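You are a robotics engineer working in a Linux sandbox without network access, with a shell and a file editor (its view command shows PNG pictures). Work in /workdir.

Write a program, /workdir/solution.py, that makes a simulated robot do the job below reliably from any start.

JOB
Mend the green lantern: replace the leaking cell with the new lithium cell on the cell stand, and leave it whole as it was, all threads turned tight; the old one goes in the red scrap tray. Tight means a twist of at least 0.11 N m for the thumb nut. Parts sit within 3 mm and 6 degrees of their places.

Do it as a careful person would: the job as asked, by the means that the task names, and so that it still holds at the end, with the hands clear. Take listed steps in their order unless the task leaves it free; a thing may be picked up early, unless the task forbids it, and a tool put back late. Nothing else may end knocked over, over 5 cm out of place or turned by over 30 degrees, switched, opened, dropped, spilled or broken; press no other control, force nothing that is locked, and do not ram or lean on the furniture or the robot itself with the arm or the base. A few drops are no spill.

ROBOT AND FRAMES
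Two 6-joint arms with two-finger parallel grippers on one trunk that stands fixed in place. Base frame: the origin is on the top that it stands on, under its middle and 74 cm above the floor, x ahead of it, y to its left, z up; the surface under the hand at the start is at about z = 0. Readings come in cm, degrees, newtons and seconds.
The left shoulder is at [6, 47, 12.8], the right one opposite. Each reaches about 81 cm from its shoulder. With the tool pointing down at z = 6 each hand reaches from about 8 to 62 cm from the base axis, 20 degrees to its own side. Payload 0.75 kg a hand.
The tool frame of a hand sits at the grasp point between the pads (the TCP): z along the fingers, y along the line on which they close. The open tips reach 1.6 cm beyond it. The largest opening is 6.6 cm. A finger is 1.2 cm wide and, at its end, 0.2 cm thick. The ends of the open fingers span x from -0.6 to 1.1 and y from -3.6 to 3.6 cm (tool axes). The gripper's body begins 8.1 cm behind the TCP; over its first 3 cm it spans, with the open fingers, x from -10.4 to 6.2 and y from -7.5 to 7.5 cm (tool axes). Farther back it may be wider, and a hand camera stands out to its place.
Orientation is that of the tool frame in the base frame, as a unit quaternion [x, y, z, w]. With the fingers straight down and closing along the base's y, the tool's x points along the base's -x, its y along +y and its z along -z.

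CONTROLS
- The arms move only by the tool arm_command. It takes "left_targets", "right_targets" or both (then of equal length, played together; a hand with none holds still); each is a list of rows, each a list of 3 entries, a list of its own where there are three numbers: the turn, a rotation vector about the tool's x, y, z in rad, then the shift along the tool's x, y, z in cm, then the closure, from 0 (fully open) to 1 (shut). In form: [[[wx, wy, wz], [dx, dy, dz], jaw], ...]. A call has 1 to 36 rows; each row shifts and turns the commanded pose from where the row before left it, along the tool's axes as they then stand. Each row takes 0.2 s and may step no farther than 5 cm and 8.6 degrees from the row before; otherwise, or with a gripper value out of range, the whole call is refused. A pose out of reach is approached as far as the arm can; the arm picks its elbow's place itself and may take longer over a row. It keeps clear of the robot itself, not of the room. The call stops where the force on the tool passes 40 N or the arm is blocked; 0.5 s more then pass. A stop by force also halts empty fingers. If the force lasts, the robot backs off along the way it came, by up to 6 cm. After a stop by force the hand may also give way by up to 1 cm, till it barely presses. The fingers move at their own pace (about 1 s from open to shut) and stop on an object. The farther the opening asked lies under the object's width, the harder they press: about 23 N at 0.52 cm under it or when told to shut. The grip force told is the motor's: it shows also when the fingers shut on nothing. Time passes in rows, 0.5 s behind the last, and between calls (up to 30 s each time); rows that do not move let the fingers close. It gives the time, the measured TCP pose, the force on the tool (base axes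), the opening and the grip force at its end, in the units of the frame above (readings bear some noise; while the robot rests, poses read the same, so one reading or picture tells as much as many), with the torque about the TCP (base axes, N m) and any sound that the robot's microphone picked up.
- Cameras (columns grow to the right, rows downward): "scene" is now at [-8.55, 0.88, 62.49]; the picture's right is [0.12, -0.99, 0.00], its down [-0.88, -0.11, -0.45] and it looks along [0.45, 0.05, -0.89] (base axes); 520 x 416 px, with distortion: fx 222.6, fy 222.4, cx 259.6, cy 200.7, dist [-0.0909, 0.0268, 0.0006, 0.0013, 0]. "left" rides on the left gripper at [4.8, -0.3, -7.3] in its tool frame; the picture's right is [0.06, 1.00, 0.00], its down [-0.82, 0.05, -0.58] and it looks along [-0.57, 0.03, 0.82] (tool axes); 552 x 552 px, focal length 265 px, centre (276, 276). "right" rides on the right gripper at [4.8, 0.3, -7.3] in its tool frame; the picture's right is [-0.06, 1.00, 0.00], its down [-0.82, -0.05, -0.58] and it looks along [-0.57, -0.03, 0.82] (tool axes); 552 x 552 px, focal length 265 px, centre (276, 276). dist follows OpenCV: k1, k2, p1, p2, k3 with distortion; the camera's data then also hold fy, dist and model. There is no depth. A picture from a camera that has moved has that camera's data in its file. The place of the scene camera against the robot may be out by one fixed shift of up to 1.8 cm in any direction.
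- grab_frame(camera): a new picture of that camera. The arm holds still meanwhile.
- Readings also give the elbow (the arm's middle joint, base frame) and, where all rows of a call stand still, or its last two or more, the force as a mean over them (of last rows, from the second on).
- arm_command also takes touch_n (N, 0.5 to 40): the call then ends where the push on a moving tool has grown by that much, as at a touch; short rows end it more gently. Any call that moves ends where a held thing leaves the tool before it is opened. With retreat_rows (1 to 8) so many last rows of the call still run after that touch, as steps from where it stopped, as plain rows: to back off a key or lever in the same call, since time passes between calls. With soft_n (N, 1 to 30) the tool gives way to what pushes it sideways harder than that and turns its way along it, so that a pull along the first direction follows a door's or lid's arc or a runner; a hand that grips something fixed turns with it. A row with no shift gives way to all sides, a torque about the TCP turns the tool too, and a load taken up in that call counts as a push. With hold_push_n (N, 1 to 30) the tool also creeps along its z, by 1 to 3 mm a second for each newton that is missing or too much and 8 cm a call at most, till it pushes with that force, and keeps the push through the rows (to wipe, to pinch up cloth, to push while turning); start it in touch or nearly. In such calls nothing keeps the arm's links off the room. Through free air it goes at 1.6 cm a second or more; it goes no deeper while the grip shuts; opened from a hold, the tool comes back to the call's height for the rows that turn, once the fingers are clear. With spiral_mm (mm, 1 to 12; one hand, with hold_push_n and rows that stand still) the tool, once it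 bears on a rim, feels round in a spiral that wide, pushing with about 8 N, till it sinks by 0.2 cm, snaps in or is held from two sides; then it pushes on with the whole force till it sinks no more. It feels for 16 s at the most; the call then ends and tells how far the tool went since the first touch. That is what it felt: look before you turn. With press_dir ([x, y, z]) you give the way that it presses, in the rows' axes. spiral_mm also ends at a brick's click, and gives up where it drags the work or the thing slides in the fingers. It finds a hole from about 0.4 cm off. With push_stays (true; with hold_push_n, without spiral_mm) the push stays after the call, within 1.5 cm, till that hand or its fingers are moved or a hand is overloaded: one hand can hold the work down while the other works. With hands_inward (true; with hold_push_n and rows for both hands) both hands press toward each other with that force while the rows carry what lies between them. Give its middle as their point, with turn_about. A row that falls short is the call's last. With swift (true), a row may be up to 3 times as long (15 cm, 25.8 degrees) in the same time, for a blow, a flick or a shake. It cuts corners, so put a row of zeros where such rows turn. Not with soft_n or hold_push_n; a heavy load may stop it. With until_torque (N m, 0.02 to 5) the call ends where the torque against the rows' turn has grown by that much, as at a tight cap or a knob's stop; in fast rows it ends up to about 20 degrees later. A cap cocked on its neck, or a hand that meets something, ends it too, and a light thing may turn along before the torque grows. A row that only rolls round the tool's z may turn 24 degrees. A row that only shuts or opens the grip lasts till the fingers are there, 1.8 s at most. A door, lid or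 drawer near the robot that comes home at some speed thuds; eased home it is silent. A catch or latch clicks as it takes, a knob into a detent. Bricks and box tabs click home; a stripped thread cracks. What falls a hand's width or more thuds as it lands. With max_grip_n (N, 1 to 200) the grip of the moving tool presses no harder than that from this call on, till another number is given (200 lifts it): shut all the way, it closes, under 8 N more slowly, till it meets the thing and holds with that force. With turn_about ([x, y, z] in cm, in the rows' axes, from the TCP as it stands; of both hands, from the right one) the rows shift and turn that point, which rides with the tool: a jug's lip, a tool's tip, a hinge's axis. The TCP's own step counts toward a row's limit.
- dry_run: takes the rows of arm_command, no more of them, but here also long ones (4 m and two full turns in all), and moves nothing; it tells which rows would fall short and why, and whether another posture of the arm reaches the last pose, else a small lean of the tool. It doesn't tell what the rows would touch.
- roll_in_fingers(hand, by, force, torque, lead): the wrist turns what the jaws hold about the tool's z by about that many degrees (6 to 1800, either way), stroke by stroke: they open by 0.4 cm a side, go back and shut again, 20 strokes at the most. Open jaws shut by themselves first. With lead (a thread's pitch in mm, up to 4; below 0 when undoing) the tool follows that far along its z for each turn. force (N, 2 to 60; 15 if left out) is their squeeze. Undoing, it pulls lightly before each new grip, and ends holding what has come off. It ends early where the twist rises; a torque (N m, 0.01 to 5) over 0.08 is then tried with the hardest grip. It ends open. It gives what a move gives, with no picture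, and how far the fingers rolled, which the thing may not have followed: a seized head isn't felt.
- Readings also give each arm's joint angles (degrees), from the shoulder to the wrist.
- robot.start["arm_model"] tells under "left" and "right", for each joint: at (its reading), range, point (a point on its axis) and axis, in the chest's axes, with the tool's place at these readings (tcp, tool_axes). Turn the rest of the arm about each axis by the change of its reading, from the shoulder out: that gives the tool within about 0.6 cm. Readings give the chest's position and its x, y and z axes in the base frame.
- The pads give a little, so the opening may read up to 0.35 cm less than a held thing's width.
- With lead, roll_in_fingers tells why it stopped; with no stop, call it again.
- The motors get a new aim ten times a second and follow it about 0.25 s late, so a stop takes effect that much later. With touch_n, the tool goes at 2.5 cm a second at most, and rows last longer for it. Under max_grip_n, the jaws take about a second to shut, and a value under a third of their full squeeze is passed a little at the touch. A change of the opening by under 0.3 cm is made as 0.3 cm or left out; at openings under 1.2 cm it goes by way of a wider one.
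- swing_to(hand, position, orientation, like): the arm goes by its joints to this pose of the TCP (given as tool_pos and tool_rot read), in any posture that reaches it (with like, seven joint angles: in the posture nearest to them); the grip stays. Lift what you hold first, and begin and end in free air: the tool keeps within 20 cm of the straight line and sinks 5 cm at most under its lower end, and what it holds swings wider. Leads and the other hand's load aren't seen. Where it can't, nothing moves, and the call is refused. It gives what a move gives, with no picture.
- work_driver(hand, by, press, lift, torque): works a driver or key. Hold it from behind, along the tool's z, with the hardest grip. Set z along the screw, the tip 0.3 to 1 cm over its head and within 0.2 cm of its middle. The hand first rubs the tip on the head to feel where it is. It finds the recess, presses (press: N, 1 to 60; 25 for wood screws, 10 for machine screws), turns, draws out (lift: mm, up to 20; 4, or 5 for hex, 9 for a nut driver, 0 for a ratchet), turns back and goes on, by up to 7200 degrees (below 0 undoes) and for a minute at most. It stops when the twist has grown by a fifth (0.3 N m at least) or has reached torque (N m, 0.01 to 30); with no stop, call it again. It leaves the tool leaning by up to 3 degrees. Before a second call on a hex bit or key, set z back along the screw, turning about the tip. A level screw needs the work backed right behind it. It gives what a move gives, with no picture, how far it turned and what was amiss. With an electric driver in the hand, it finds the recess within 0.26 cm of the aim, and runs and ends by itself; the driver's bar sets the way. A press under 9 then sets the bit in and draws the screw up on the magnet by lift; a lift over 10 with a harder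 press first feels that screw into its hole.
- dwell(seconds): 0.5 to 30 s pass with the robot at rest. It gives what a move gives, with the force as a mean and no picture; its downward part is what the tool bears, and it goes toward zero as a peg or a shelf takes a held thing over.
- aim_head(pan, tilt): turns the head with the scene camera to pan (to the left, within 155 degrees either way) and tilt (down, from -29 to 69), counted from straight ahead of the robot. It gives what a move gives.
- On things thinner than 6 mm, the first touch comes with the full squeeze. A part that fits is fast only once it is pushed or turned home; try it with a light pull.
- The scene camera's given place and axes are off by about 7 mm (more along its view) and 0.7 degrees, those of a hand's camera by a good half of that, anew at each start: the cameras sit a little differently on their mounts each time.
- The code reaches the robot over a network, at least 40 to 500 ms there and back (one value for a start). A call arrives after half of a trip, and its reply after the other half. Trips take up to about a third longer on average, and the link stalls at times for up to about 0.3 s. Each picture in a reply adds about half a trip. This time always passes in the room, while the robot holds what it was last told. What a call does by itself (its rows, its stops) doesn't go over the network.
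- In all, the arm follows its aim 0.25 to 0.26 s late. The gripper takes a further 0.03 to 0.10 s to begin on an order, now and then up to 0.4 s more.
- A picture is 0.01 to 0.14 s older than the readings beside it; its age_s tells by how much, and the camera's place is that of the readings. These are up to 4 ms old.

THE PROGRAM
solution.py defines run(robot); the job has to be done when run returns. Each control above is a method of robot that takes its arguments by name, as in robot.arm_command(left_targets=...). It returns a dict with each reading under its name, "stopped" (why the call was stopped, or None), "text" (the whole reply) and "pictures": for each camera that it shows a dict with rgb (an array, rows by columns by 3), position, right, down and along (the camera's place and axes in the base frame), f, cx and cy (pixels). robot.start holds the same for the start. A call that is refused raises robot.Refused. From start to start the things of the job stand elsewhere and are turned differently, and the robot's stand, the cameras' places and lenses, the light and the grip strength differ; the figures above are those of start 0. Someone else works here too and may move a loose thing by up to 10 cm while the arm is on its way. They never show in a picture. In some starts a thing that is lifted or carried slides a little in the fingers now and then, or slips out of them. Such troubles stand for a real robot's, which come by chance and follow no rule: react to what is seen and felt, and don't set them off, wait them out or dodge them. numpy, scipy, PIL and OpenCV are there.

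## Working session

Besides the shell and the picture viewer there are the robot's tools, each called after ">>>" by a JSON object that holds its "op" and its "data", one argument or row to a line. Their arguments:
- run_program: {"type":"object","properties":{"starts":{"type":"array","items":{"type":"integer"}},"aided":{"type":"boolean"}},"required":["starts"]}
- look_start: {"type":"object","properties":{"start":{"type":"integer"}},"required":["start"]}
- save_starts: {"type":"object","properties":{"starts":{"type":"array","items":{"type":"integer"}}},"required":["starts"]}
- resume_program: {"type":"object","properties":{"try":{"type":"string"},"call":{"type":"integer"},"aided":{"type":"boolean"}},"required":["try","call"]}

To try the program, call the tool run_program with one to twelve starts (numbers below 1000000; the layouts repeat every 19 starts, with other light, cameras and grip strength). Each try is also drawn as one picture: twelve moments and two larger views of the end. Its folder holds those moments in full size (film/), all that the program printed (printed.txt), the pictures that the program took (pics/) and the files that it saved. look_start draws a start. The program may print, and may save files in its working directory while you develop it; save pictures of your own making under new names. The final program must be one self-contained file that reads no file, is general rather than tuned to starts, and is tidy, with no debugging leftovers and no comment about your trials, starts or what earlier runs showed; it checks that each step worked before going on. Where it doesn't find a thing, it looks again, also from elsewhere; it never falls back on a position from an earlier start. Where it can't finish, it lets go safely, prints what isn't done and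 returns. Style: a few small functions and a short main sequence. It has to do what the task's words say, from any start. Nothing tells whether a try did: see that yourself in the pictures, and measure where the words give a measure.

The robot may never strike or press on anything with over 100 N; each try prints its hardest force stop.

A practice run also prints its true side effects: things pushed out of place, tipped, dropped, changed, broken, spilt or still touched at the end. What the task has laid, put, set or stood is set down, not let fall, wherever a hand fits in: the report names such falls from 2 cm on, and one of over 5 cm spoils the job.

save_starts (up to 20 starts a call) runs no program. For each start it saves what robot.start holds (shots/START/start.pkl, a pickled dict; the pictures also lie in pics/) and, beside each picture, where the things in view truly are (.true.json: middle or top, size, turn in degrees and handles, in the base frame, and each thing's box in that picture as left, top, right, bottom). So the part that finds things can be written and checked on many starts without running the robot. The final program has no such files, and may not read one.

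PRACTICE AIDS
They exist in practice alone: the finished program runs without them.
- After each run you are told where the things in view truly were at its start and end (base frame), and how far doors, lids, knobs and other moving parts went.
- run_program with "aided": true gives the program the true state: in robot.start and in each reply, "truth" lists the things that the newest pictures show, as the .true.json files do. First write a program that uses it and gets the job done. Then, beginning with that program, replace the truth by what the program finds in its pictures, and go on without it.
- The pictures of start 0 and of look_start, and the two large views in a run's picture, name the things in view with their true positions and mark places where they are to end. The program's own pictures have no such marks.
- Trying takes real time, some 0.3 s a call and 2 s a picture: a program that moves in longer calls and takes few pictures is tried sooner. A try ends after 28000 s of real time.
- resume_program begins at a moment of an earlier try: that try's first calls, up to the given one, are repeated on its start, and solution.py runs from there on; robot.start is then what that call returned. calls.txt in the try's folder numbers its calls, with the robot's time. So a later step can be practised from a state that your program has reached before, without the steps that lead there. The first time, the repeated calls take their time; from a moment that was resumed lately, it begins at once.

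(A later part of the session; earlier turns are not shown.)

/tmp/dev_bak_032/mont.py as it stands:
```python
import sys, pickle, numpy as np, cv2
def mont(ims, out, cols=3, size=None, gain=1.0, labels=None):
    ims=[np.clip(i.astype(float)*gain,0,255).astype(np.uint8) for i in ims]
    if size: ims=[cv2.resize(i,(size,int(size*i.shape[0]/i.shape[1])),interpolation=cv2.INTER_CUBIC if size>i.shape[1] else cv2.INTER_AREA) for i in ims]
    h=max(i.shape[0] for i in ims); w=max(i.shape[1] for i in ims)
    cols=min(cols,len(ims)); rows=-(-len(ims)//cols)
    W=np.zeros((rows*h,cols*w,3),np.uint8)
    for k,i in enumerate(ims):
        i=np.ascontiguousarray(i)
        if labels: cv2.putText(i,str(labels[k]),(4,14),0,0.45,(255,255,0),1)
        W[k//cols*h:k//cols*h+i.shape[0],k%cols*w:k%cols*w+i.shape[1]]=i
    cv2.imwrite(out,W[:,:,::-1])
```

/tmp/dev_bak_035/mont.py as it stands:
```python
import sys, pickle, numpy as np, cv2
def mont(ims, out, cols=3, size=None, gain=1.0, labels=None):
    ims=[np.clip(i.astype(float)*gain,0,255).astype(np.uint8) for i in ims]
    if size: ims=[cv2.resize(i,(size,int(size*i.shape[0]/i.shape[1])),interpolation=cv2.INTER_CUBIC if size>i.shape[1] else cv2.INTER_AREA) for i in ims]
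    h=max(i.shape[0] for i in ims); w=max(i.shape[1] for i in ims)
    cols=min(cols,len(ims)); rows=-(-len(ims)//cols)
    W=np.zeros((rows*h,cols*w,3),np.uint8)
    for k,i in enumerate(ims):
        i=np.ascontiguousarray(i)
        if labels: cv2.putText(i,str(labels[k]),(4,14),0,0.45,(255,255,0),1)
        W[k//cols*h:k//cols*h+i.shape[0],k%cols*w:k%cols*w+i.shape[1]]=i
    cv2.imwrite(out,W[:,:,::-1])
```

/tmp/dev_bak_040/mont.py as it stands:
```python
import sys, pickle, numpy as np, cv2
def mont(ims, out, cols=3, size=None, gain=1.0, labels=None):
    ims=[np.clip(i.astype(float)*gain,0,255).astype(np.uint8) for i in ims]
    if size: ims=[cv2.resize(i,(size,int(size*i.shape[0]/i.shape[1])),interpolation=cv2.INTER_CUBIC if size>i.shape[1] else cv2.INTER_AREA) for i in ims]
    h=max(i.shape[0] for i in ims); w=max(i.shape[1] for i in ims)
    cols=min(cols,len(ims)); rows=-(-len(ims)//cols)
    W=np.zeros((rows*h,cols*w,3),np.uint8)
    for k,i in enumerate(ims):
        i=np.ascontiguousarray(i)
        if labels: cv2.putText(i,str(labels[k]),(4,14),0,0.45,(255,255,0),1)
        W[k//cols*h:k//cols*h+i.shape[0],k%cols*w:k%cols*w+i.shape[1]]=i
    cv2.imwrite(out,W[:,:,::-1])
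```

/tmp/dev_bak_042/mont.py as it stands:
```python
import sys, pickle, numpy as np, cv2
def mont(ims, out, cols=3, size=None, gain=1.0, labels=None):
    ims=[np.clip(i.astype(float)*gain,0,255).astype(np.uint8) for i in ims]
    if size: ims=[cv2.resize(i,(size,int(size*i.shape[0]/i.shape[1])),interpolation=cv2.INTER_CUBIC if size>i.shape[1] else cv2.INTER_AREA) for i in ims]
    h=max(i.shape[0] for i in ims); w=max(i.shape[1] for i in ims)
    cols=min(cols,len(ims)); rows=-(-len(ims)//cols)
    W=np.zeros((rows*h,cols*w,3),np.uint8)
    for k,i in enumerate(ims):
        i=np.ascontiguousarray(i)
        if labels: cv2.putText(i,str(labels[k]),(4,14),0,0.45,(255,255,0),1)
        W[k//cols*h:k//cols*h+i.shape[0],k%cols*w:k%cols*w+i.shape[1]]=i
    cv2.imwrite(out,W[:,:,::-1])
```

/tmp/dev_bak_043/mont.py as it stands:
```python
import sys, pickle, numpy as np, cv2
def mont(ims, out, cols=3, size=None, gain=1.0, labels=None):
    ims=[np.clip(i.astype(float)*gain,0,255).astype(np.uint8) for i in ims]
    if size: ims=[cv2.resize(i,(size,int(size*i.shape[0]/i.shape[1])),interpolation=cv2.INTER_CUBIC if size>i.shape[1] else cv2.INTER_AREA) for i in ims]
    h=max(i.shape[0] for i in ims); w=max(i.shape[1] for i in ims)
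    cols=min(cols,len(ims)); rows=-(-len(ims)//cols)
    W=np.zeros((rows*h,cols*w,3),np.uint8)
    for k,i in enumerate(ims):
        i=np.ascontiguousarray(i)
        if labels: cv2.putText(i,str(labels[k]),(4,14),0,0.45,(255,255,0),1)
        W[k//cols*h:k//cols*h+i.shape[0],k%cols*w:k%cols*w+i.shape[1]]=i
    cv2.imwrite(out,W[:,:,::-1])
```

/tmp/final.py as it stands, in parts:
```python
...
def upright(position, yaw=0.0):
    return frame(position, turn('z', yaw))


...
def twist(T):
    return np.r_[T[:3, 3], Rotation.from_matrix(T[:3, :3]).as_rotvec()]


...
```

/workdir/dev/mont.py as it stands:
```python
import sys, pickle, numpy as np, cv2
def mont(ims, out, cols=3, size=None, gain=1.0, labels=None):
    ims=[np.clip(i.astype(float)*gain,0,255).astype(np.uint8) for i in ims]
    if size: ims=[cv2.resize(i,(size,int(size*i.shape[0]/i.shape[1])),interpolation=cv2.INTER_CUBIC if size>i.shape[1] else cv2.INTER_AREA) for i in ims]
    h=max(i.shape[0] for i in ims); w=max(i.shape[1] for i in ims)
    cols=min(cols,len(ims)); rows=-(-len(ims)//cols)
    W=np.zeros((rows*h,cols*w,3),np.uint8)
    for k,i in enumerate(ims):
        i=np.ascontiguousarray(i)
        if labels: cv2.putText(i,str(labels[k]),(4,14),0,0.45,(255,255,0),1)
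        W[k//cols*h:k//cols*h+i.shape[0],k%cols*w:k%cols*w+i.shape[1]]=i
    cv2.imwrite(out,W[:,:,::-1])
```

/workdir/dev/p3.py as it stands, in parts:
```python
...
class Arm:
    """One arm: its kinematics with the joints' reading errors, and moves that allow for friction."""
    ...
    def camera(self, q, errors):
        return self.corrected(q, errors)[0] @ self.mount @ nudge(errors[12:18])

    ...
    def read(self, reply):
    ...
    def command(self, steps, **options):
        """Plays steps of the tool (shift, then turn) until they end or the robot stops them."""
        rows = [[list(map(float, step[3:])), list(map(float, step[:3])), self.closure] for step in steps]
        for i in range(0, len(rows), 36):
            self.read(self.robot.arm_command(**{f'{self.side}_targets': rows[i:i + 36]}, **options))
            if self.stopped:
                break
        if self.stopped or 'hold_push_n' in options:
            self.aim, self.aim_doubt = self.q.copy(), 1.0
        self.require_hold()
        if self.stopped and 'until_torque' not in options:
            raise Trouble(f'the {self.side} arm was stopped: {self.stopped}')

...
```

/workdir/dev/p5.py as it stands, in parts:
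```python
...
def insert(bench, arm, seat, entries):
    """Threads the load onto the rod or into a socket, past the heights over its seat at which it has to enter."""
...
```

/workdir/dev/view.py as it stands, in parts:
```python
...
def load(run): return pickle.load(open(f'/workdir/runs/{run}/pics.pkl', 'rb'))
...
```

View /tmp/a.png

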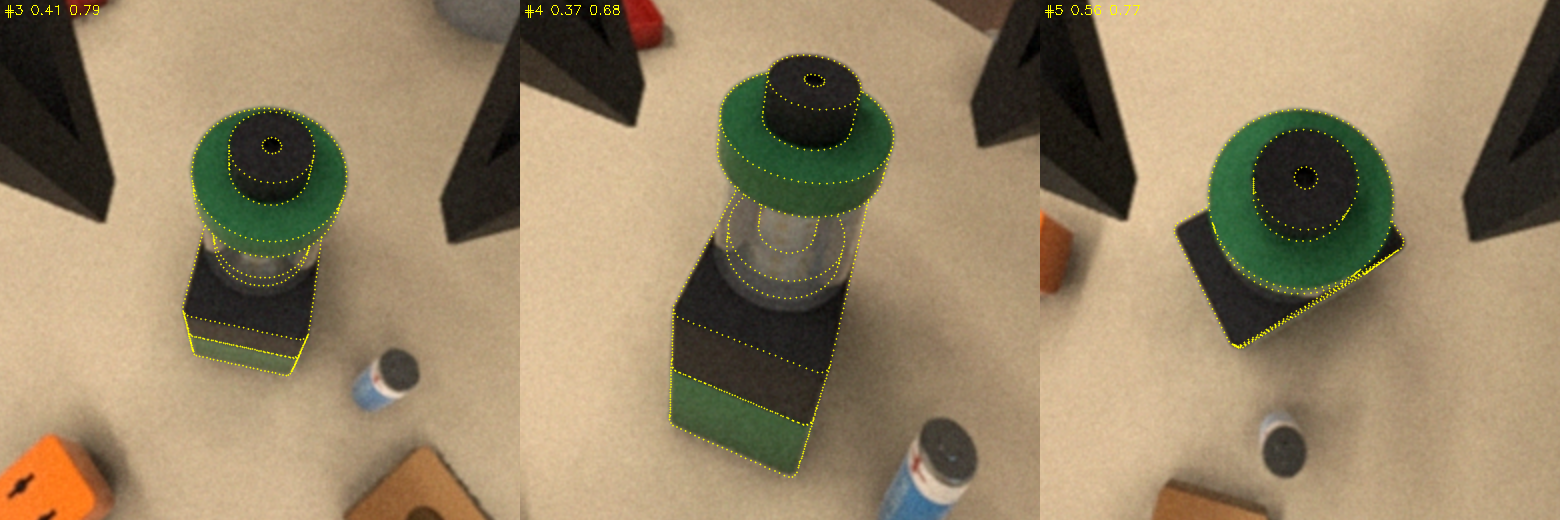

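```bash
cd /workdir && cat > dev/t50.py <<'EOF'
import sys, pickle, glob, numpy as np
for p in ('p1','p2','p3','p4'): exec(open(f'/workdir/dev/{p}.py').read())
np.set_printoptions(suppress=True, linewidth=200, precision=2)
def arm_of(run, k, side):
    st = pickle.load(open(f'/workdir/runs/{run}/state{k}.pkl','rb')); a = Arm.__new__(Arm); vars(a).update(st['arms'][side]); return a
def solve(a, use):
    def misses(x, which):
        marks = [upright([p, q, 0], yaw) for p, q, yaw in x[18:].reshape(-1, 3)]
        return np.array([w @ twist(seen @ inv(a.camera(q, x)) @ marks[k]) for q, seen, w, k in [a.sightings[i] for i in which]])
    prior = inv(block_diag(np.diag(np.radians([1, 0.35, 0.35, 4, 3, 5] + [0.35] * 6) ** 2), a.mount_doubt, np.diag([5.0, 5.0, 30.0] * len(a.landmarks)) ** 2))
    x, ex = np.r_[a.errors, np.ravel(a.landmarks)], np.r_[np.zeros(18), np.ravel(a.landmarks)]
    for _ in range(4):
        m = misses(x, use).ravel(); J = np.transpose([(misses(x + e, use).ravel() - m) / 1e-5 for e in 1e-5 * np.eye(len(x))])
        x = x - np.linalg.solve(J.T @ J + prior, J.T @ m + prior @ (x - ex))
    marks = [upright([p, q, 0], yaw) for p, q, yaw in x[18:].reshape(-1, 3)]
    raw = np.array([twist(seen @ inv(a.camera(q, x)) @ marks[k]) for q, seen, w, k in a.sightings]) * [1,1,1,57.3,57.3,57.3]
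    return x, norm(misses(x, range(len(a.sightings))), axis=1), raw
if __name__ == '__main__':
    a = arm_of(sys.argv[1], int(sys.argv[2]), int(sys.argv[3])); n = len(a.sightings)
    print([s[3] for s in a.sightings], np.array(a.landmarks))
    x, r, raw = solve(a, range(n)); print('all', np.degrees(x[:12]), r); print(raw)
    for i in range(n):
        x, r, raw = solve(a, [j for j in range(n) if j != i]); print(i, np.degrees(x[:12]), r, raw[i])
EOF
python3 dev/t50.py 044_start1011 1 0
```

```text
[0, 0, 0, 0, 1, 2, 2, 2] [[31.34  9.89 38.2 ]
 [31.8   9.65 45.01]
 [31.51  9.98 46.41]]
all [-0.    0.29 -0.38 -4.24  3.18 -2.52 -0.42  0.28  0.18 -0.14  0.25  1.54] [59.32  7.81  8.35 19.65  4.53  4.65  5.29  6.73]
[[-0.05 -0.48  0.03 -1.94  0.18 48.36]
 [-0.07  0.08  0.19  0.28  0.54 -4.28]
 [-0.03  0.31  0.09  0.99  0.65 -4.16]
 [-0.27  0.29  0.09  0.7   0.87 -6.18]
 [-0.07  0.03  0.05 -0.18  0.72 -0.14]
 [-0.05  0.06  0.04 -0.12  0.56  0.81]
 [ 0.03  0.15  0.04  0.38 -0.41 -0.77]
 [-0.13 -0.24  0.1  -0.56  0.36  0.  ]]
0 [-0.01 -0.03 -0.01 -4.01  3.21 -2.42  0.2   0.34  0.15 -0.19  0.39 -0.02] [70.43  2.    1.95  3.1   0.93  1.21  1.98  1.4 ] [ 0.29 -0.35 -0.01 -1.75 -0.45 55.21]
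1 [-0.01  0.32 -0.41 -4.3   3.33 -2.89 -0.27  0.12 -0.01 -0.05  0.18  1.73] [58.14 11.89  9.79 21.55  5.33  4.31  5.5   6.7 ] [-0.11 -0.08  0.21 -0.08  0.5  -5.24]
2 [-0.01  0.07 -0.09 -4.1   2.91 -2.91 -0.24 -0.03  0.02  0.12  0.6   1.43] [57.76  9.41 12.64 22.68  5.23  4.1   4.81  6.43] [-0.    0.53  0.03  1.38  0.58 -5.88]
3 [-0.01  0.51 -0.59 -4.19  2.65 -2.97 -0.59  0.81  0.44  0.17 -1.42  2.59] [49.88 14.62 19.01 41.57  7.46  7.38  8.25  5.16] [ -0.26   0.82   0.23   1.7    1.07 -12.49]
4 [ 0.    0.26 -0.35 -4.38  3.14 -3.13 -0.54  0.31  0.15 -0.19  0.34  1.54] [58.92  8.31  9.17 20.07  8.03  5.21  4.27  6.48] [-0.12  0.12 -0.02  0.05  1.15  0.45]
5 [ 0.    0.35 -0.48 -4.22  3.36 -2.45 -0.59  0.39  0.25 -0.37  0.25  1.76] [58.87  7.54  8.01 20.09  4.72  8.14  5.84  7.38] [-0.01  0.14  0.04 -0.18  0.7   1.45]
6 [ 0.02  0.18 -0.21 -4.59  2.86 -1.07 -0.31  0.03  0.02  0.28  0.5   2.51] [57.98  8.5   7.91 20.66  1.2   6.55 20.72  7.08] [ 0.23  0.63 -0.03  1.88 -1.12 -1.37]
7 [ 0.02  0.35 -0.45 -4.36  3.82 -1.61  0.16 -0.16 -0.29 -0.38  0.5   2.28] [58.09  8.12  7.32 19.39  3.59  7.3   6.31 20.75] [-0.49 -0.7   0.15 -1.35  1.23  0.04]
```

```bash
cd /workdir && python3 - <<'EOF'
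import glob, re, json, cv2, numpy as np, sys
sys.path.insert(0,'dev')
from mont import mont
d='runs/043_start1007'
calls=[l.split() for l in open(d+'/calls.txt')]
grabs=[(int(c[0]),float(c[1])) for c in calls if c[3]=='grab_frame']
fs=sorted(glob.glob(d+'/pics/*.png'))
fs=[f for f in fs if not f.split('/')[-1].startswith('000')]
print(len(grabs),len(fs))
sel=[(g,f) for g,f in zip(grabs,fs) if 215<g[1]<720]
print([(g,f.split('/')[-1]) for g,f in sel])
ims=[cv2.imread(f)[::-1,::-1,::-1] if 'left' in f else cv2.imread(f)[:,:,::-1] for g,f in sel][:35]
mont([np.ascontiguousarray(i) for i in ims],'/tmp/a.png',7,230,labels=[f'{g[0]} {g[1]:.0f}s' for g,f in sel][:35])
EOF
```

```text
133 133
[((105, 218.3), '130_left.png'), ((118, 245.8), '145_left.png'), ((128, 263.1), '156_left.png'), ((138, 280.4), '167_left.png'), ((149, 299.0), '179_left.png'), ((159, 316.9), '190_left.png'), ((169, 334.1), '201_left.png'), ((179, 351.3), '212_left.png'), ((189, 366.6), '223_left.png'), ((195, 380.8), '230_left.png'), ((199, 385.9), '234_left.png'), ((206, 396.6), '241_left.png'), ((208, 398.1), '243_left.png'), ((213, 405.2), '249_left.png'), ((221, 420.1), '257_scene.png'), ((224, 428.1), '260_left.png'), ((240, 462.9), '277_scene.png'), ((243, 470.8), '280_left.png'), ((255, 497.2), '293_left.png'), ((265, 511.4), '303_left.png'), ((278, 541.8), '317_left.png'), ((284, 555.3), '324_left.png'), ((288, 559.7), '328_left.png'), ((295, 570.6), '335_left.png'), ((307, 593.2), '348_scene.png'), ((310, 601.4), '351_left.png'), ((323, 628.3), '365_left.png'), ((329, 642.3), '371_left.png'), ((333, 646.6), '375_left.png'), ((341, 659.4), '383_left.png'), ((347, 675.0), '390_left.png'), ((350, 678.3), '393_left.png'), ((359, 693.2), '402_left.png'), ((363, 701.7), '407_scene.png'), ((367, 710.8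), '411_left.png'), ((372, 717.4), '416_left.png')]
```

View /tmp/a.png

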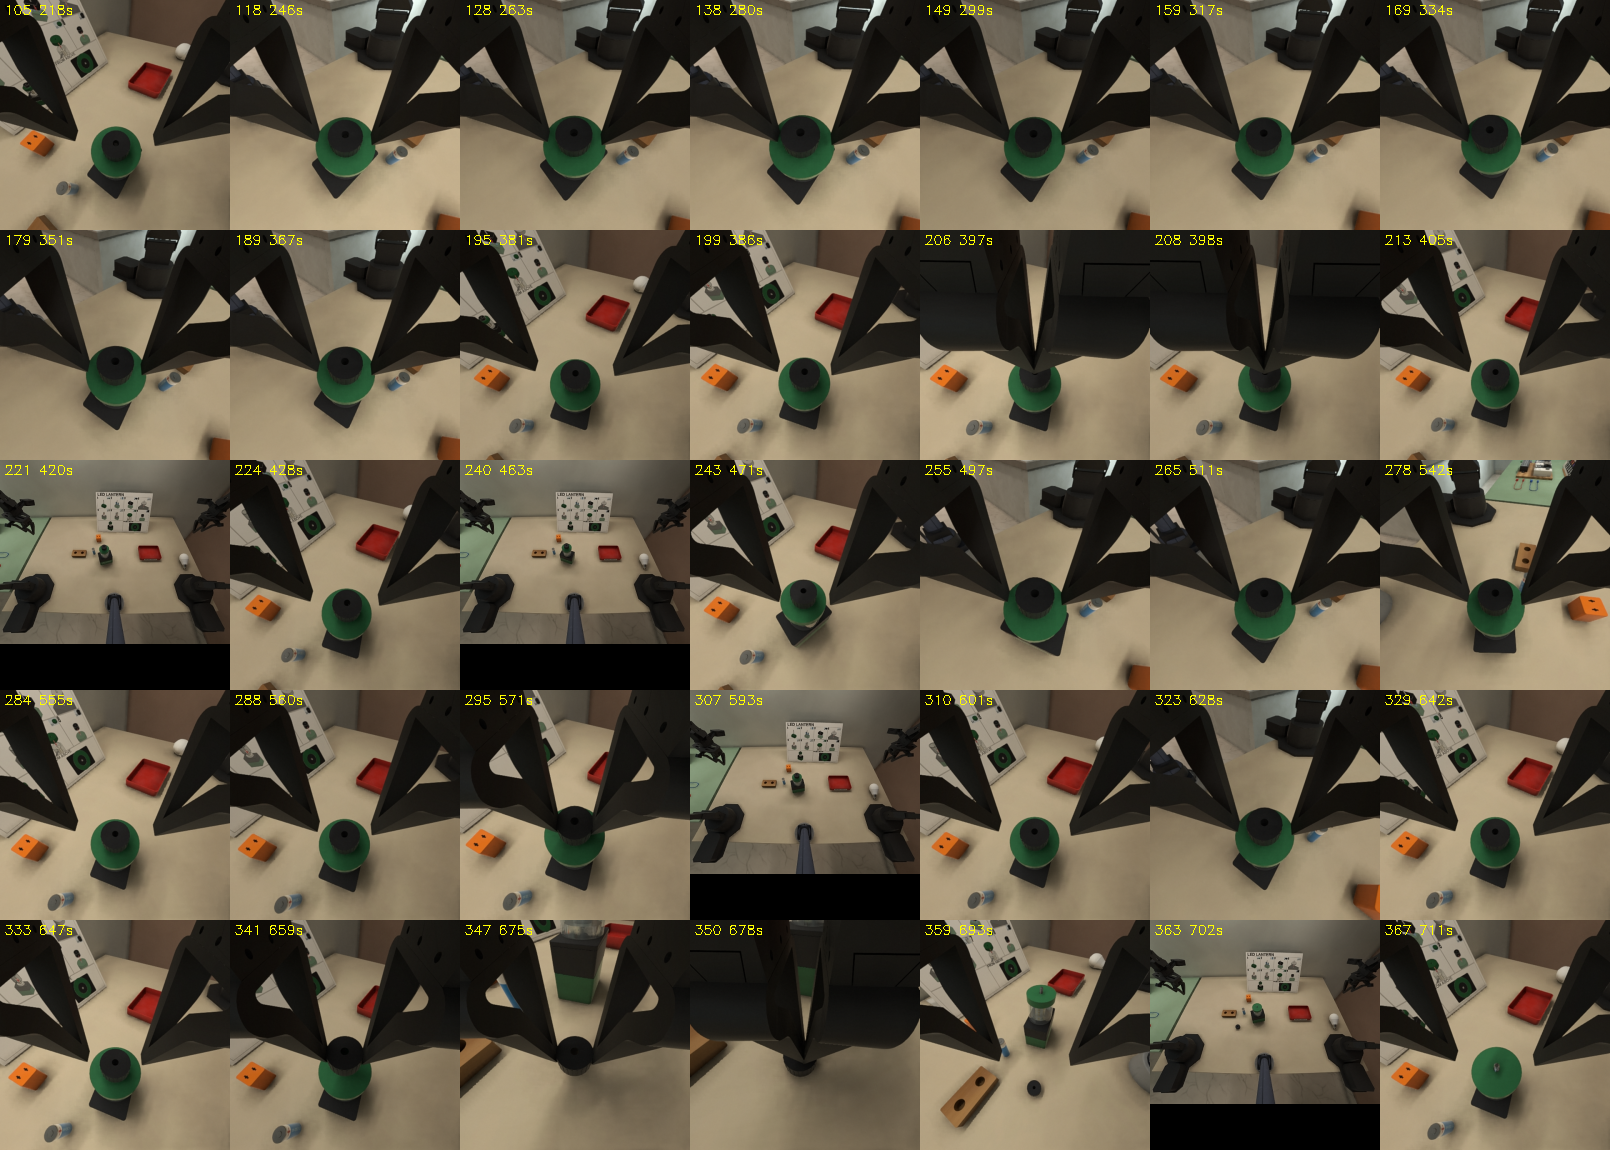

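```bash
cd /workdir && sed -n '200,210p;224,243p;243,278p' runs/043_start1007/calls.txt | tr '\n' ';' | sed 's/arm_command/a/g'; cat > solution.py <<'EOF'
def run(robot):
    print(robot.start['text'][:300].replace('\n', ' | '))
    r = robot.grab_frame(camera='left')
    for t in r['truth']:
        if t['name'] in ('thumb nut', 'lantern base', 'lantern hood'):
            print({k: t[k] for k in ('name', 'centre', 'yaw', 'tilt', 'foot_top_z') if k in t})
    print({k: robot.start.get(k) for k in ('left_tool_pos', 'left_grip_width', 'left_ft_force', 'left_ft_torque', 'left_joint angles', 'stopped')})
EOF
```

```text
200 388.7 s a;201 390.3 s a;202 392.6 s a;203 393.6 s a;204 395.5 s a;205 396.6 s dwell;206 396.6 s grab_frame;207 398.0 s dwell;208 398.1 s grab_frame;209 400.8 s a;210 402.5 s a;224 428.1 s grab_frame;225 430.2 s a;226 438.0 s a;227 439.2 s a;228 441.1 s a;229 442.9 s a;230 444.0 s a;231 444.8 s a;232 447.6 s a;233 448.9 s a;234 451.1 s a;235 451.9 s a;236 453.4 s a;237 460.2 s a;238 461.8 s a;239 462.8 s aim_head;240 462.9 s grab_frame;241 469.7 s a;242 470.8 s dwell;243 470.8 s grab_frame;243 470.8 s grab_frame;244 473.4 s a;245 481.2 s a;246 482.4 s a;247 484.5 s a;248 485.5 s a;249 486.2 s a;250 489.8 s a;251 490.8 s a;252 492.5 s a;253 496.1 s a;254 497.1 s dwell;255 497.2 s grab_frame;256 501.2 s a;257 503.0 s a;258 504.1 s a;259 504.9 s a;260 506.2 s a;261 507.2 s a;262 509.0 s a;263 510.3 s a;264 511.4 s dwell;265 511.4 s grab_frame;266 514.7 s a;267 522.5 s a;268 529.8 s a;269 531.8 s a;270 533.6 s a;271 534.7 s a;272 535.5 s a;273 536.8 s a;274 537.8 s a;275 539.5 s a;276 540.7 s a;277 541.7 s dwell;278 541.8 s grab_frame;
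```

>>> {"op": "resume_program", "data": {
  "try": "043_start1007",
  "call": 203,
  "aided": true
}}

```text
start 1007: the program ran to its end; ended at 394 s after 1 calls; force stops 0; side effects: ln nut is still touched; picture: runs/045_start1007/film.png
truly, at the start (base frame, cm): lantern base middle [29.8, 1.1, 7.6], turned -91.0 degrees; lithium cell middle [32.4, 14.2, 3.3], turned -135.0 degrees; cell cover middle [29.8, 1.1, 5.9], turned -91.0 degrees; reflector disc middle [29.8, 1.1, 8.1], turned -91.0 degrees; diode tower middle [29.8, 1.1, 10.3], turned -91.0 degrees; lantern globe middle [29.8, 1.1, 10.1], turned -91.0 degrees; lantern hood middle [29.8, 1.1, 13.0], turned -91.0 degrees; thumb nut middle [29.8, 1.1, 14.8], turned -91.0 degrees; red scrap tray top [32.5, -25.0, 0.4], turned -90.0 degrees; scrap tray middle [32.5, -25.0, 1.4], turned -90.0 degrees; travel adapter middle [45.0, 12.0, 2.3], turned -82.0 degrees; cell stand middle [32.0, 25.0, 1.0], turned -90.0 degrees; leaflet middle [63.1, -7.1, 13.3], turned -91.0 degrees; light bulb middle [25.0, -48.0, 2.9], turned -8.0 degrees
truly, at the end (base frame, cm): lantern base middle [27.0, 5.8, 7.6], turned -74.0 degrees; lithium cell middle [32.4, 14.2, 3.3], turned -135.0 degrees; cell cover middle [27.0, 5.8, 5.9], turned -74.0 degrees; reflector disc middle [27.0, 5.9, 8.1], turned -74.0 degrees; lantern globe middle [27.0, 5.9, 10.1], turned -74.0 degrees; lantern hood middle [27.0, 5.9, 13.0], turned -74.0 degrees; thumb nut middle [27.0, 5.8, 15.4], turned -130.0 degrees; red scrap tray top [32.5, -25.0, 0.4], turned -90.0 degrees; light bulb middle [25.0, -48.0, 2.9], turned -8.0 degrees; travel adapter middle [45.0, 12.0, 2.3], turned -82.0 degrees; cell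 stand middle [32.0, 25.0, 1.0], turned -90.0 degrees; scrap tray middle [32.5, -25.0, 1.4], turned -90.0 degrees; leaflet middle [63.1, -7.1, 13.3], turned -91.0 degrees
clock: 393.6 | left_tool_pos: [27.33, 6.32, 16.83] | left_tool_rot: [0.494, 0.869, -0.011, -0.028] | left_ft_force: [0.1, 0.1, 0.2] | left_mean force: [1.23, -1.7, 1.4] | left_ft_torque: [-0.05, -0.1, 0.01] | left_grip_width: 2.7 | left_grasp_force: 26.1 | left_joint angles: [61.1, 21.9, 0.0, 71.4, 2.7, 88.9, 1.8] | 
{'name': 'lantern base', 'centre': [27.0, 5.8, 7.6], 'yaw': -74.0, 'tilt': 0, 'foot_top_z': [0.0, 15.2]}
{'name': 'lantern hood', 'centre': [27.0, 5.9, 13.0], 'yaw': -74.0, 'tilt': 0, 'foot_top_z': [12.0, 14.0]}
{'name': 'thumb nut', 'centre': [27.0, 5.8, 15.4], 'yaw': -130.0, 'tilt': 0, 'foot_top_z': [14.6, 16.2]}
{'left_tool_pos': [27.33, 6.32, 16.83], 'left_grip_width': 2.7, 'left_ft_force': [0.1, 0.1, 0.2], 'left_ft_torque': [-0.05, -0.1, 0.01], 'left_joint angles': [61.1, 21.9, 0.0, 71.4, 2.7, 88.9, 1.8], 'stopped': None}
```

>>> {"op": "resume_program", "data": {
  "try": "043_start1007",
  "call": 204,
  "aided": true
}}

```text
start 1007: the program ran to its end; ended at 396 s after 1 calls; force stops 0; side effects: ln nut is still touched; picture: runs/046_start1007/film.png
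truly, at the start (base frame, cm): lantern base middle [29.8, 1.1, 7.6], turned -91.0 degrees; lithium cell middle [32.4, 14.2, 3.3], turned -135.0 degrees; cell cover middle [29.8, 1.1, 5.9], turned -91.0 degrees; reflector disc middle [29.8, 1.1, 8.1], turned -91.0 degrees; diode tower middle [29.8, 1.1, 10.3], turned -91.0 degrees; lantern globe middle [29.8, 1.1, 10.1], turned -91.0 degrees; lantern hood middle [29.8, 1.1, 13.0], turned -91.0 degrees; thumb nut middle [29.8, 1.1, 14.8], turned -91.0 degrees; red scrap tray top [32.5, -25.0, 0.4], turned -90.0 degrees; scrap tray middle [32.5, -25.0, 1.4], turned -90.0 degrees; travel adapter middle [45.0, 12.0, 2.3], turned -82.0 degrees; cell stand middle [32.0, 25.0, 1.0], turned -90.0 degrees; leaflet middle [63.1, -7.1, 13.3], turned -91.0 degrees; light bulb middle [25.0, -48.0, 2.9], turned -8.0 degrees
truly, at the end (base frame, cm): lantern base middle [27.0, 5.8, 7.6], turned -74.0 degrees; lithium cell middle [32.4, 14.2, 3.3], turned -135.0 degrees; cell cover middle [27.0, 5.8, 5.9], turned -74.0 degrees; reflector disc middle [27.0, 5.9, 8.1], turned -74.0 degrees; lantern globe middle [27.0, 5.9, 10.1], turned -74.0 degrees; lantern hood middle [27.0, 5.9, 13.0], turned -74.0 degrees; thumb nut middle [26.9, 5.9, 17.4], turned -130.0 degrees; red scrap tray top [32.5, -25.0, 0.4], turned -90.0 degrees; light bulb middle [25.0, -48.0, 2.9], turned -8.0 degrees; travel adapter middle [45.0, 12.0, 2.3], turned -82.0 degrees; cell stand middle [32.0, 25.0, 1.0], turned -90.0 degrees; scrap tray middle [32.5, -25.0, 1.4], turned -90.0 degrees; leaflet middle [63.1, -7.1, 13.3], turned -91.0 degrees
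clock: 396.2 | left_tool_pos: [27.21, 6.5, 18.87] | left_tool_rot: [0.495, 0.868, -0.012, -0.029] | left_ft_force: [-0.9, 1.7, -1.2] | left_ft_torque: [0.0, -0.03, 0.01] | left_grip_width: 2.7 | left_grasp_force: 26.1 | left_joint angles: [61.1, 21.3, 0.0, 68.3, 2.9, 92.5, 1.7] | left_elbow: [13.89, 32.6, 38.6] | rig
{'name': 'lantern base', 'centre': [27.0, 5.8, 7.6], 'yaw': -74.0, 'tilt': 0, 'foot_top_z': [0.0, 15.2]}
{'name': 'lantern hood', 'centre': [27.0, 5.9, 13.0], 'yaw': -74.0, 'tilt': 0, 'foot_top_z': [12.0, 14.0]}
{'name': 'thumb nut', 'centre': [26.9, 5.9, 17.4], 'yaw': -130.0, 'tilt': 0, 'foot_top_z': [16.6, 18.3]}
{'left_tool_pos': [27.21, 6.5, 18.87], 'left_grip_width': 2.7, 'left_ft_force': [-0.9, 1.7, -1.2], 'left_ft_torque': [0.0, -0.03, 0.01], 'left_joint angles': [61.1, 21.3, 0.0, 68.3, 2.9, 92.5, 1.7], 'stopped': None}
```

>>> {"op": "resume_program", "data": {
  "try": "043_start1007",
  "call": 231,
  "aided": true
}}

```text
start 1007: the program ran to its end; ended at 445 s after 1 calls; force stops 0; side effects: none; picture: runs/047_start1007/film.png
truly, at the start (base frame, cm): lantern base middle [29.8, 1.1, 7.6], turned -91.0 degrees; lithium cell middle [32.4, 14.2, 3.3], turned -135.0 degrees; cell cover middle [29.8, 1.1, 5.9], turned -91.0 degrees; reflector disc middle [29.8, 1.1, 8.1], turned -91.0 degrees; diode tower middle [29.8, 1.1, 10.3], turned -91.0 degrees; lantern globe middle [29.8, 1.1, 10.1], turned -91.0 degrees; lantern hood middle [29.8, 1.1, 13.0], turned -91.0 degrees; thumb nut middle [29.8, 1.1, 14.8], turned -91.0 degrees; red scrap tray top [32.5, -25.0, 0.4], turned -90.0 degrees; scrap tray middle [32.5, -25.0, 1.4], turned -90.0 degrees; travel adapter middle [45.0, 12.0, 2.3], turned -82.0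 degrees; cell stand middle [32.0, 25.0, 1.0], turned -90.0 degrees; leaflet middle [63.1, -7.1, 13.3], turned -91.0 degrees; light bulb middle [25.0, -48.0, 2.9], turned -8.0 degrees
truly, at the end (base frame, cm): lantern base middle [27.0, 5.8, 7.6], turned -74.0 degrees; lithium cell middle [32.4, 14.2, 3.3], turned -135.0 degrees; cell cover middle [27.0, 5.8, 5.9], turned -74.0 degrees; reflector disc middle [27.0, 5.9, 8.1], turned -74.0 degrees; lantern globe middle [27.0, 5.9, 10.1], turned -74.0 degrees; lantern hood middle [27.0, 5.9, 13.0], turned -74.0 degrees; thumb nut middle [26.0, 7.7, 15.4], turned -153.0 degrees; red scrap tray top [32.5, -25.0, 0.4], turned -90.0 degrees; light bulb middle [25.0, -48.0, 2.9], turned -8.0 degrees; travel adapter middle [45.0, 12.0, 2.3], turned -82.0 degrees; cell stand middle [32.0, 25.0, 1.0], turned -90.0 degrees; scrap tray middle [32.5, -25.0, 1.4], turned -90.0 degrees; leaflet middle [63.1, -7.1, 13.3], turned -91.0 degrees
clock: 445.2 | left_tool_pos: [27.12, 6.57, 17.05] | left_tool_rot: [0.921, -0.389, -0.029, 0.009] | left_ft_force: [1.7, -2.8, 1.9] | left_ft_torque: [0.12, 0.04, 0.0] | left_grip_width: 0.0 | left_grasp_force: 16.7 | left_joint angles: [61.2, 21.1, 0.0, 72.2, 2.8, 88.8, -164.8] | left_elbow: [13.89, 32.7, 38.7] | r
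{'name': 'lantern base', 'centre': [27.0, 5.8, 7.6], 'yaw': -74.0, 'tilt': 0, 'foot_top_z': [0.0, 15.2]}
{'name': 'lantern hood', 'centre': [27.0, 5.9, 13.0], 'yaw': -74.0, 'tilt': 0, 'foot_top_z': [12.0, 14.0]}
{'name': 'thumb nut', 'centre': [26.0, 7.7, 15.4], 'yaw': -153.0, 'tilt': 90, 'foot_top_z': [13.4, 17.3]}
{'left_tool_pos': [27.12, 6.57, 17.05], 'left_grip_width': 0.0, 'left_ft_force': [1.7, -2.8, 1.9], 'left_ft_torque': [0.12, 0.04, 0.0], 'left_joint angles': [61.2, 21.1, 0.0, 72.2, 2.8, 88.8, -164.8], 'stopped': None}
```

>>> {"op": "resume_program", "data": {
  "try": "043_start1007",
  "call": 232,
  "aided": true
}}

```text
start 1007: the program ran to its end; ended at 449 s after 1 calls; force stops 0; side effects: ln base is still touched; picture: runs/048_start1007/film.png
truly, at the start (base frame, cm): lantern base middle [29.8, 1.1, 7.6], turned -91.0 degrees; lithium cell middle [32.4, 14.2, 3.3], turned -135.0 degrees; cell cover middle [29.8, 1.1, 5.9], turned -91.0 degrees; reflector disc middle [29.8, 1.1, 8.1], turned -91.0 degrees; diode tower middle [29.8, 1.1, 10.3], turned -91.0 degrees; lantern globe middle [29.8, 1.1, 10.1], turned -91.0 degrees; lantern hood middle [29.8, 1.1, 13.0], turned -91.0 degrees; thumb nut middle [29.8, 1.1, 14.8], turned -91.0 degrees; red scrap tray top [32.5, -25.0, 0.4], turned -90.0 degrees; scrap tray middle [32.5, -25.0, 1.4], turned -90.0 degrees; travel adapter middle [45.0, 12.0, 2.3], turned -82.0 degrees; cell stand middle [32.0, 25.0, 1.0], turned -90.0 degrees; leaflet middle [63.1, -7.1, 13.3], turned -91.0 degrees; light bulb middle [25.0, -48.0, 2.9], turned -8.0 degrees
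truly, at the end (base frame, cm): lantern base middle [27.0, 5.8, 7.6], turned -74.0 degrees; lithium cell middle [32.4, 14.2, 3.3], turned -135.0 degrees; cell cover middle [27.0, 5.8, 5.9], turned -74.0 degrees; reflector disc middle [27.0, 5.9, 8.1], turned -74.0 degrees; lantern globe middle [27.0, 5.9, 10.1], turned -74.0 degrees; lantern hood middle [27.0, 5.9, 13.0], turned -74.0 degrees; thumb nut middle [26.0, 7.6, 15.4], turned -153.0 degrees; red scrap tray top [32.5, -25.0, 0.4], turned -90.0 degrees; light bulb middle [25.0, -48.0, 2.9], turned -8.0 degrees; travel adapter middle [45.0, 12.0, 2.3], turned -82.0 degrees; cell stand middle [32.0, 25.0, 1.0], turned -90.0 degrees; scrap tray middle [32.5, -25.0, 1.4], turned -90.0 degrees; leaflet middle [63.1, -7.1, 13.3], turned -91.0 degrees
clock: 448.8 | left_tool_pos: [27.23, 6.66, 16.84] | left_tool_rot: [0.753, -0.657, -0.016, 0.019] | left_ft_force: [1.5, 0.2, 7.7] | left_ft_torque: [0.11, 0.07, -0.01] | left_grip_width: 0.0 | left_grasp_force: 16.7 | left_joint angles: [61.1, 20.3, 0.0, 73.8, 2.6, 86.9, 158.7] | left_elbow: [13.69, 33.0, 38.9] | r
{'name': 'lantern base', 'centre': [27.0, 5.8, 7.6], 'yaw': -74.0, 'tilt': 0, 'foot_top_z': [0.0, 15.2]}
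{'name': 'lantern hood', 'centre': [27.0, 5.9, 13.0], 'yaw': -74.0, 'tilt': 0, 'foot_top_z': [12.0, 14.0]}
{'name': 'thumb nut', 'centre': [26.0, 7.6, 15.4], 'yaw': -153.0, 'tilt': 90, 'foot_top_z': [13.4, 17.3]}
{'left_tool_pos': [27.23, 6.66, 16.84], 'left_grip_width': 0.0, 'left_ft_force': [1.5, 0.2, 7.7], 'left_ft_torque': [0.11, 0.07, -0.01], 'left_joint angles': [61.1, 20.3, 0.0, 73.8, 2.6, 86.9, 158.7], 'stopped': None}
```

>>> {"op": "resume_program", "data": {
  "try": "043_start1007",
  "call": 255,
  "aided": true
}}

```text
start 1007: the program ran to its end; ended at 494 s after 1 calls; force stops 0; side effects: none; picture: runs/049_start1007/film.png
truly, at the start (base frame, cm): lantern base middle [29.8, 1.1, 7.6], turned -91.0 degrees; lithium cell middle [32.4, 14.2, 3.3], turned -135.0 degrees; cell cover middle [29.8, 1.1, 5.9], turned -91.0 degrees; reflector disc middle [29.8, 1.1, 8.1], turned -91.0 degrees; diode tower middle [29.8, 1.1, 10.3], turned -91.0 degrees; lantern globe middle [29.8, 1.1, 10.1], turned -91.0 degrees; lantern hood middle [29.8, 1.1, 13.0], turned -91.0 degrees; thumb nut middle [29.8, 1.1, 14.8], turned -91.0 degrees; red scrap tray top [32.5, -25.0, 0.4], turned -90.0 degrees; scrap tray middle [32.5, -25.0, 1.4], turned -90.0 degrees; travel adapter middle [45.0, 12.0, 2.3], turned -82.0 degrees; cell stand middle [32.0, 25.0, 1.0], turned -90.0 degrees; leaflet middle [63.1, -7.1, 13.3], turned -91.0 degrees; light bulb middle [25.0, -48.0, 2.9], turned -8.0 degrees
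truly, at the end (base frame, cm): lantern base middle [26.9, 5.8, 7.6], turned -75.0 degrees; lithium cell middle [32.4, 14.2, 3.3], turned -135.0 degrees; cell cover middle [26.9, 5.8, 5.9], turned -75.0 degrees; reflector disc middle [26.9, 5.7, 8.1], turned -74.0 degrees; diode tower middle [26.9, 5.7, 10.3], turned -71.0 degrees; lantern globe middle [26.8, 5.7, 10.1], turned -72.0 degrees; lantern hood middle [26.9, 5.7, 13.0], turned -76.0 degrees; thumb nut middle [25.4, 7.7, 15.4], turned -143.0 degrees; red scrap tray top [32.5, -25.0, 0.4], turned -90.0 degrees; travel adapter middle [45.0, 12.0, 2.3], turned -82.0 degrees; cell stand middle [32.0, 25.0, 1.0], turned -90.0 degrees; light bulb middle [25.0, -48.0, 2.9], turned -8.0 degrees; leaflet middle [63.0, -10.7, 13.3], turned -91.0 degrees; scrap tray middle [32.5, -25.0, 1.4], turned -90.0 degrees
taken
{'name': 'lantern base', 'centre': [26.9, 5.8, 7.6], 'yaw': -75.0, 'tilt': 0, 'foot_top_z': [0.0, 15.2]}
{'name': 'lantern hood', 'centre': [26.9, 5.7, 13.0], 'yaw': -76.0, 'tilt': 0, 'foot_top_z': [12.0, 14.0]}
{'name': 'thumb nut', 'centre': [25.4, 7.7, 15.4], 'yaw': -143.0, 'tilt': 90, 'foot_top_z': [13.4, 17.3]}
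{'left_tool_pos': [51.65, 17.19, 4.35], 'left_grip_width': 4.5, 'left_ft_force': [0.5, -0.8, -1.8], 'left_ft_torque': [-0.02, -0.07, -0.01], 'left_joint angles': [31.3, 49.9, 0.0, 46.8, 5.1, 89.3, -146.5], 'stopped': None}
```

```bash
cd /workdir && cp /tmp/final_v1.py solution.py && cat > dev/t51.py <<'EOF'
exec(open('/workdir/dev/t50.py').read().split("if __name__")[0])
import os, re
rows = []
for d in sorted(glob.glob('/workdir/runs/0[234]*_start*')):
    ks = [int(re.findall(r'state(\d+)', f)[0]) for f in glob.glob(d + '/state*.pkl')]
    if not ks or max(ks) < 1 or min(ks) > 0: continue
    for side in (0, 1):
        try: a = arm_of(os.path.basename(d), max(ks), side)
        except Exception as e: continue
        if not a.sightings or len(a.sightings[0]) != 4 or len(a.errors) != 18: continue
        x, r, raw = solve(a, range(len(a.sightings)))
        rows.append((r.max(), os.path.basename(d), side, len(r), np.median(r), np.degrees(x[11]), len(a.landmarks), r.argmax()))
rows.sort(reverse=True)
print(len(rows), np.percentile([r[0] for r in rows], [10, 50, 75, 90, 95]))
for r in rows[:32]: print('%.1f %s side %d n %d med %.1f slope %.2f marks %d worst %d' % r)
EOF
time python3 dev/t51.py
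```

```text
284 [ 1.92  4.29  6.53  8.51 11.46]
88.3 042_start148 side 0 n 16 med 6.5 slope -0.74 marks 4 worst 0
68.4 030_start42 side 0 n 8 med 6.4 slope 0.14 marks 1 worst 0
59.3 044_start1011 side 0 n 8 med 7.3 slope 1.54 marks 3 worst 0
41.9 034_start64 side 0 n 16 med 1.7 slope 0.16 marks 2 worst 3
29.6 044_start1007 side 0 n 16 med 2.7 slope 0.04 marks 2 worst 0
23.0 023_start8 side 1 n 8 med 3.1 slope 0.00 marks 1 worst 0
22.7 041_start120 side 1 n 8 med 5.5 slope 0.13 marks 1 worst 0
18.5 031_start53 side 0 n 16 med 1.9 slope 0.06 marks 2 worst 3
16.4 025_start14 side 1 n 8 med 4.8 slope 0.14 marks 1 worst 0
14.2 039_start101 side 1 n 8 med 8.2 slope -0.07 marks 2 worst 1
13.9 042_start133 side 1 n 8 med 5.6 slope 0.35 marks 2 worst 0
13.5 023_start1 side 1 n 8 med 6.8 slope -0.12 marks 3 worst 2
12.7 038_start89 side 0 n 16 med 2.0 slope 0.18 marks 2 worst 3
12.2 026_start28 side 0 n 16 med 1.4 slope 0.03 marks 2 worst 0
11.5 035_start76 side 1 n 8 med 4.3 slope 0.09 marks 1 worst 0
11.2 023_start7 side 0 n 16 med 1.4 slope 0.06 marks 2 worst 3
11.0 027_start7 side 0 n 16 med 1.6 slope 0.07 marks 2 worst 11
10.6 040_start109 side 0 n 16 med 1.3 slope 0.04 marks 2 worst 0
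10.5 020_start3 side 1 n 8 med 2.1 slope 0.05 marks 1 worst 3
10.4 026_start22 side 1 n 8 med 2.0 slope 0.07 marks 1 worst 3
10.0 026_start25 side 1 n 8 med 4.8 slope 0.29 marks 1 worst 3
9.6 031_start49 side 0 n 16 med 1.8 slope -0.12 marks 2 worst 3
9.3 032_start49 side 0 n 16 med 1.9 slope -0.13 marks 2 worst 3
9.3 030_start45 side 0 n 8 med 1.7 slope 0.02 marks 1 worst 3
9.1 034_start57 side 1 n 8 med 5.0 slope 0.12 marks 1 worst 1
8.8 035_start77 side 1 n 8 med 5.0 slope -0.13 marks 1 worst 0
8.7 036_start85 side 1 n 8 med 4.7 slope 0.14 marks 1 worst 2
8.7 031_start52 side 1 n 8 med 4.0 slope 0.01 marks 1 worst 0
8.7 020_start1 side 1 n 8 med 4.2 slope -0.15 marks 1 worst 0
8.2 031_start41 side 0 n 8 med 2.9 slope -0.03 marks 1 worst 0
8.1 039_start102 side 0 n 8 med 1.9 slope 0.03 marks 1 worst 3
8.1 030_start38 side 1 n 8 med 3.6 slope 0.11 marks 1 worst 1
real	0m51.461s
user	0m51.076s
sys	0m0.128s
```

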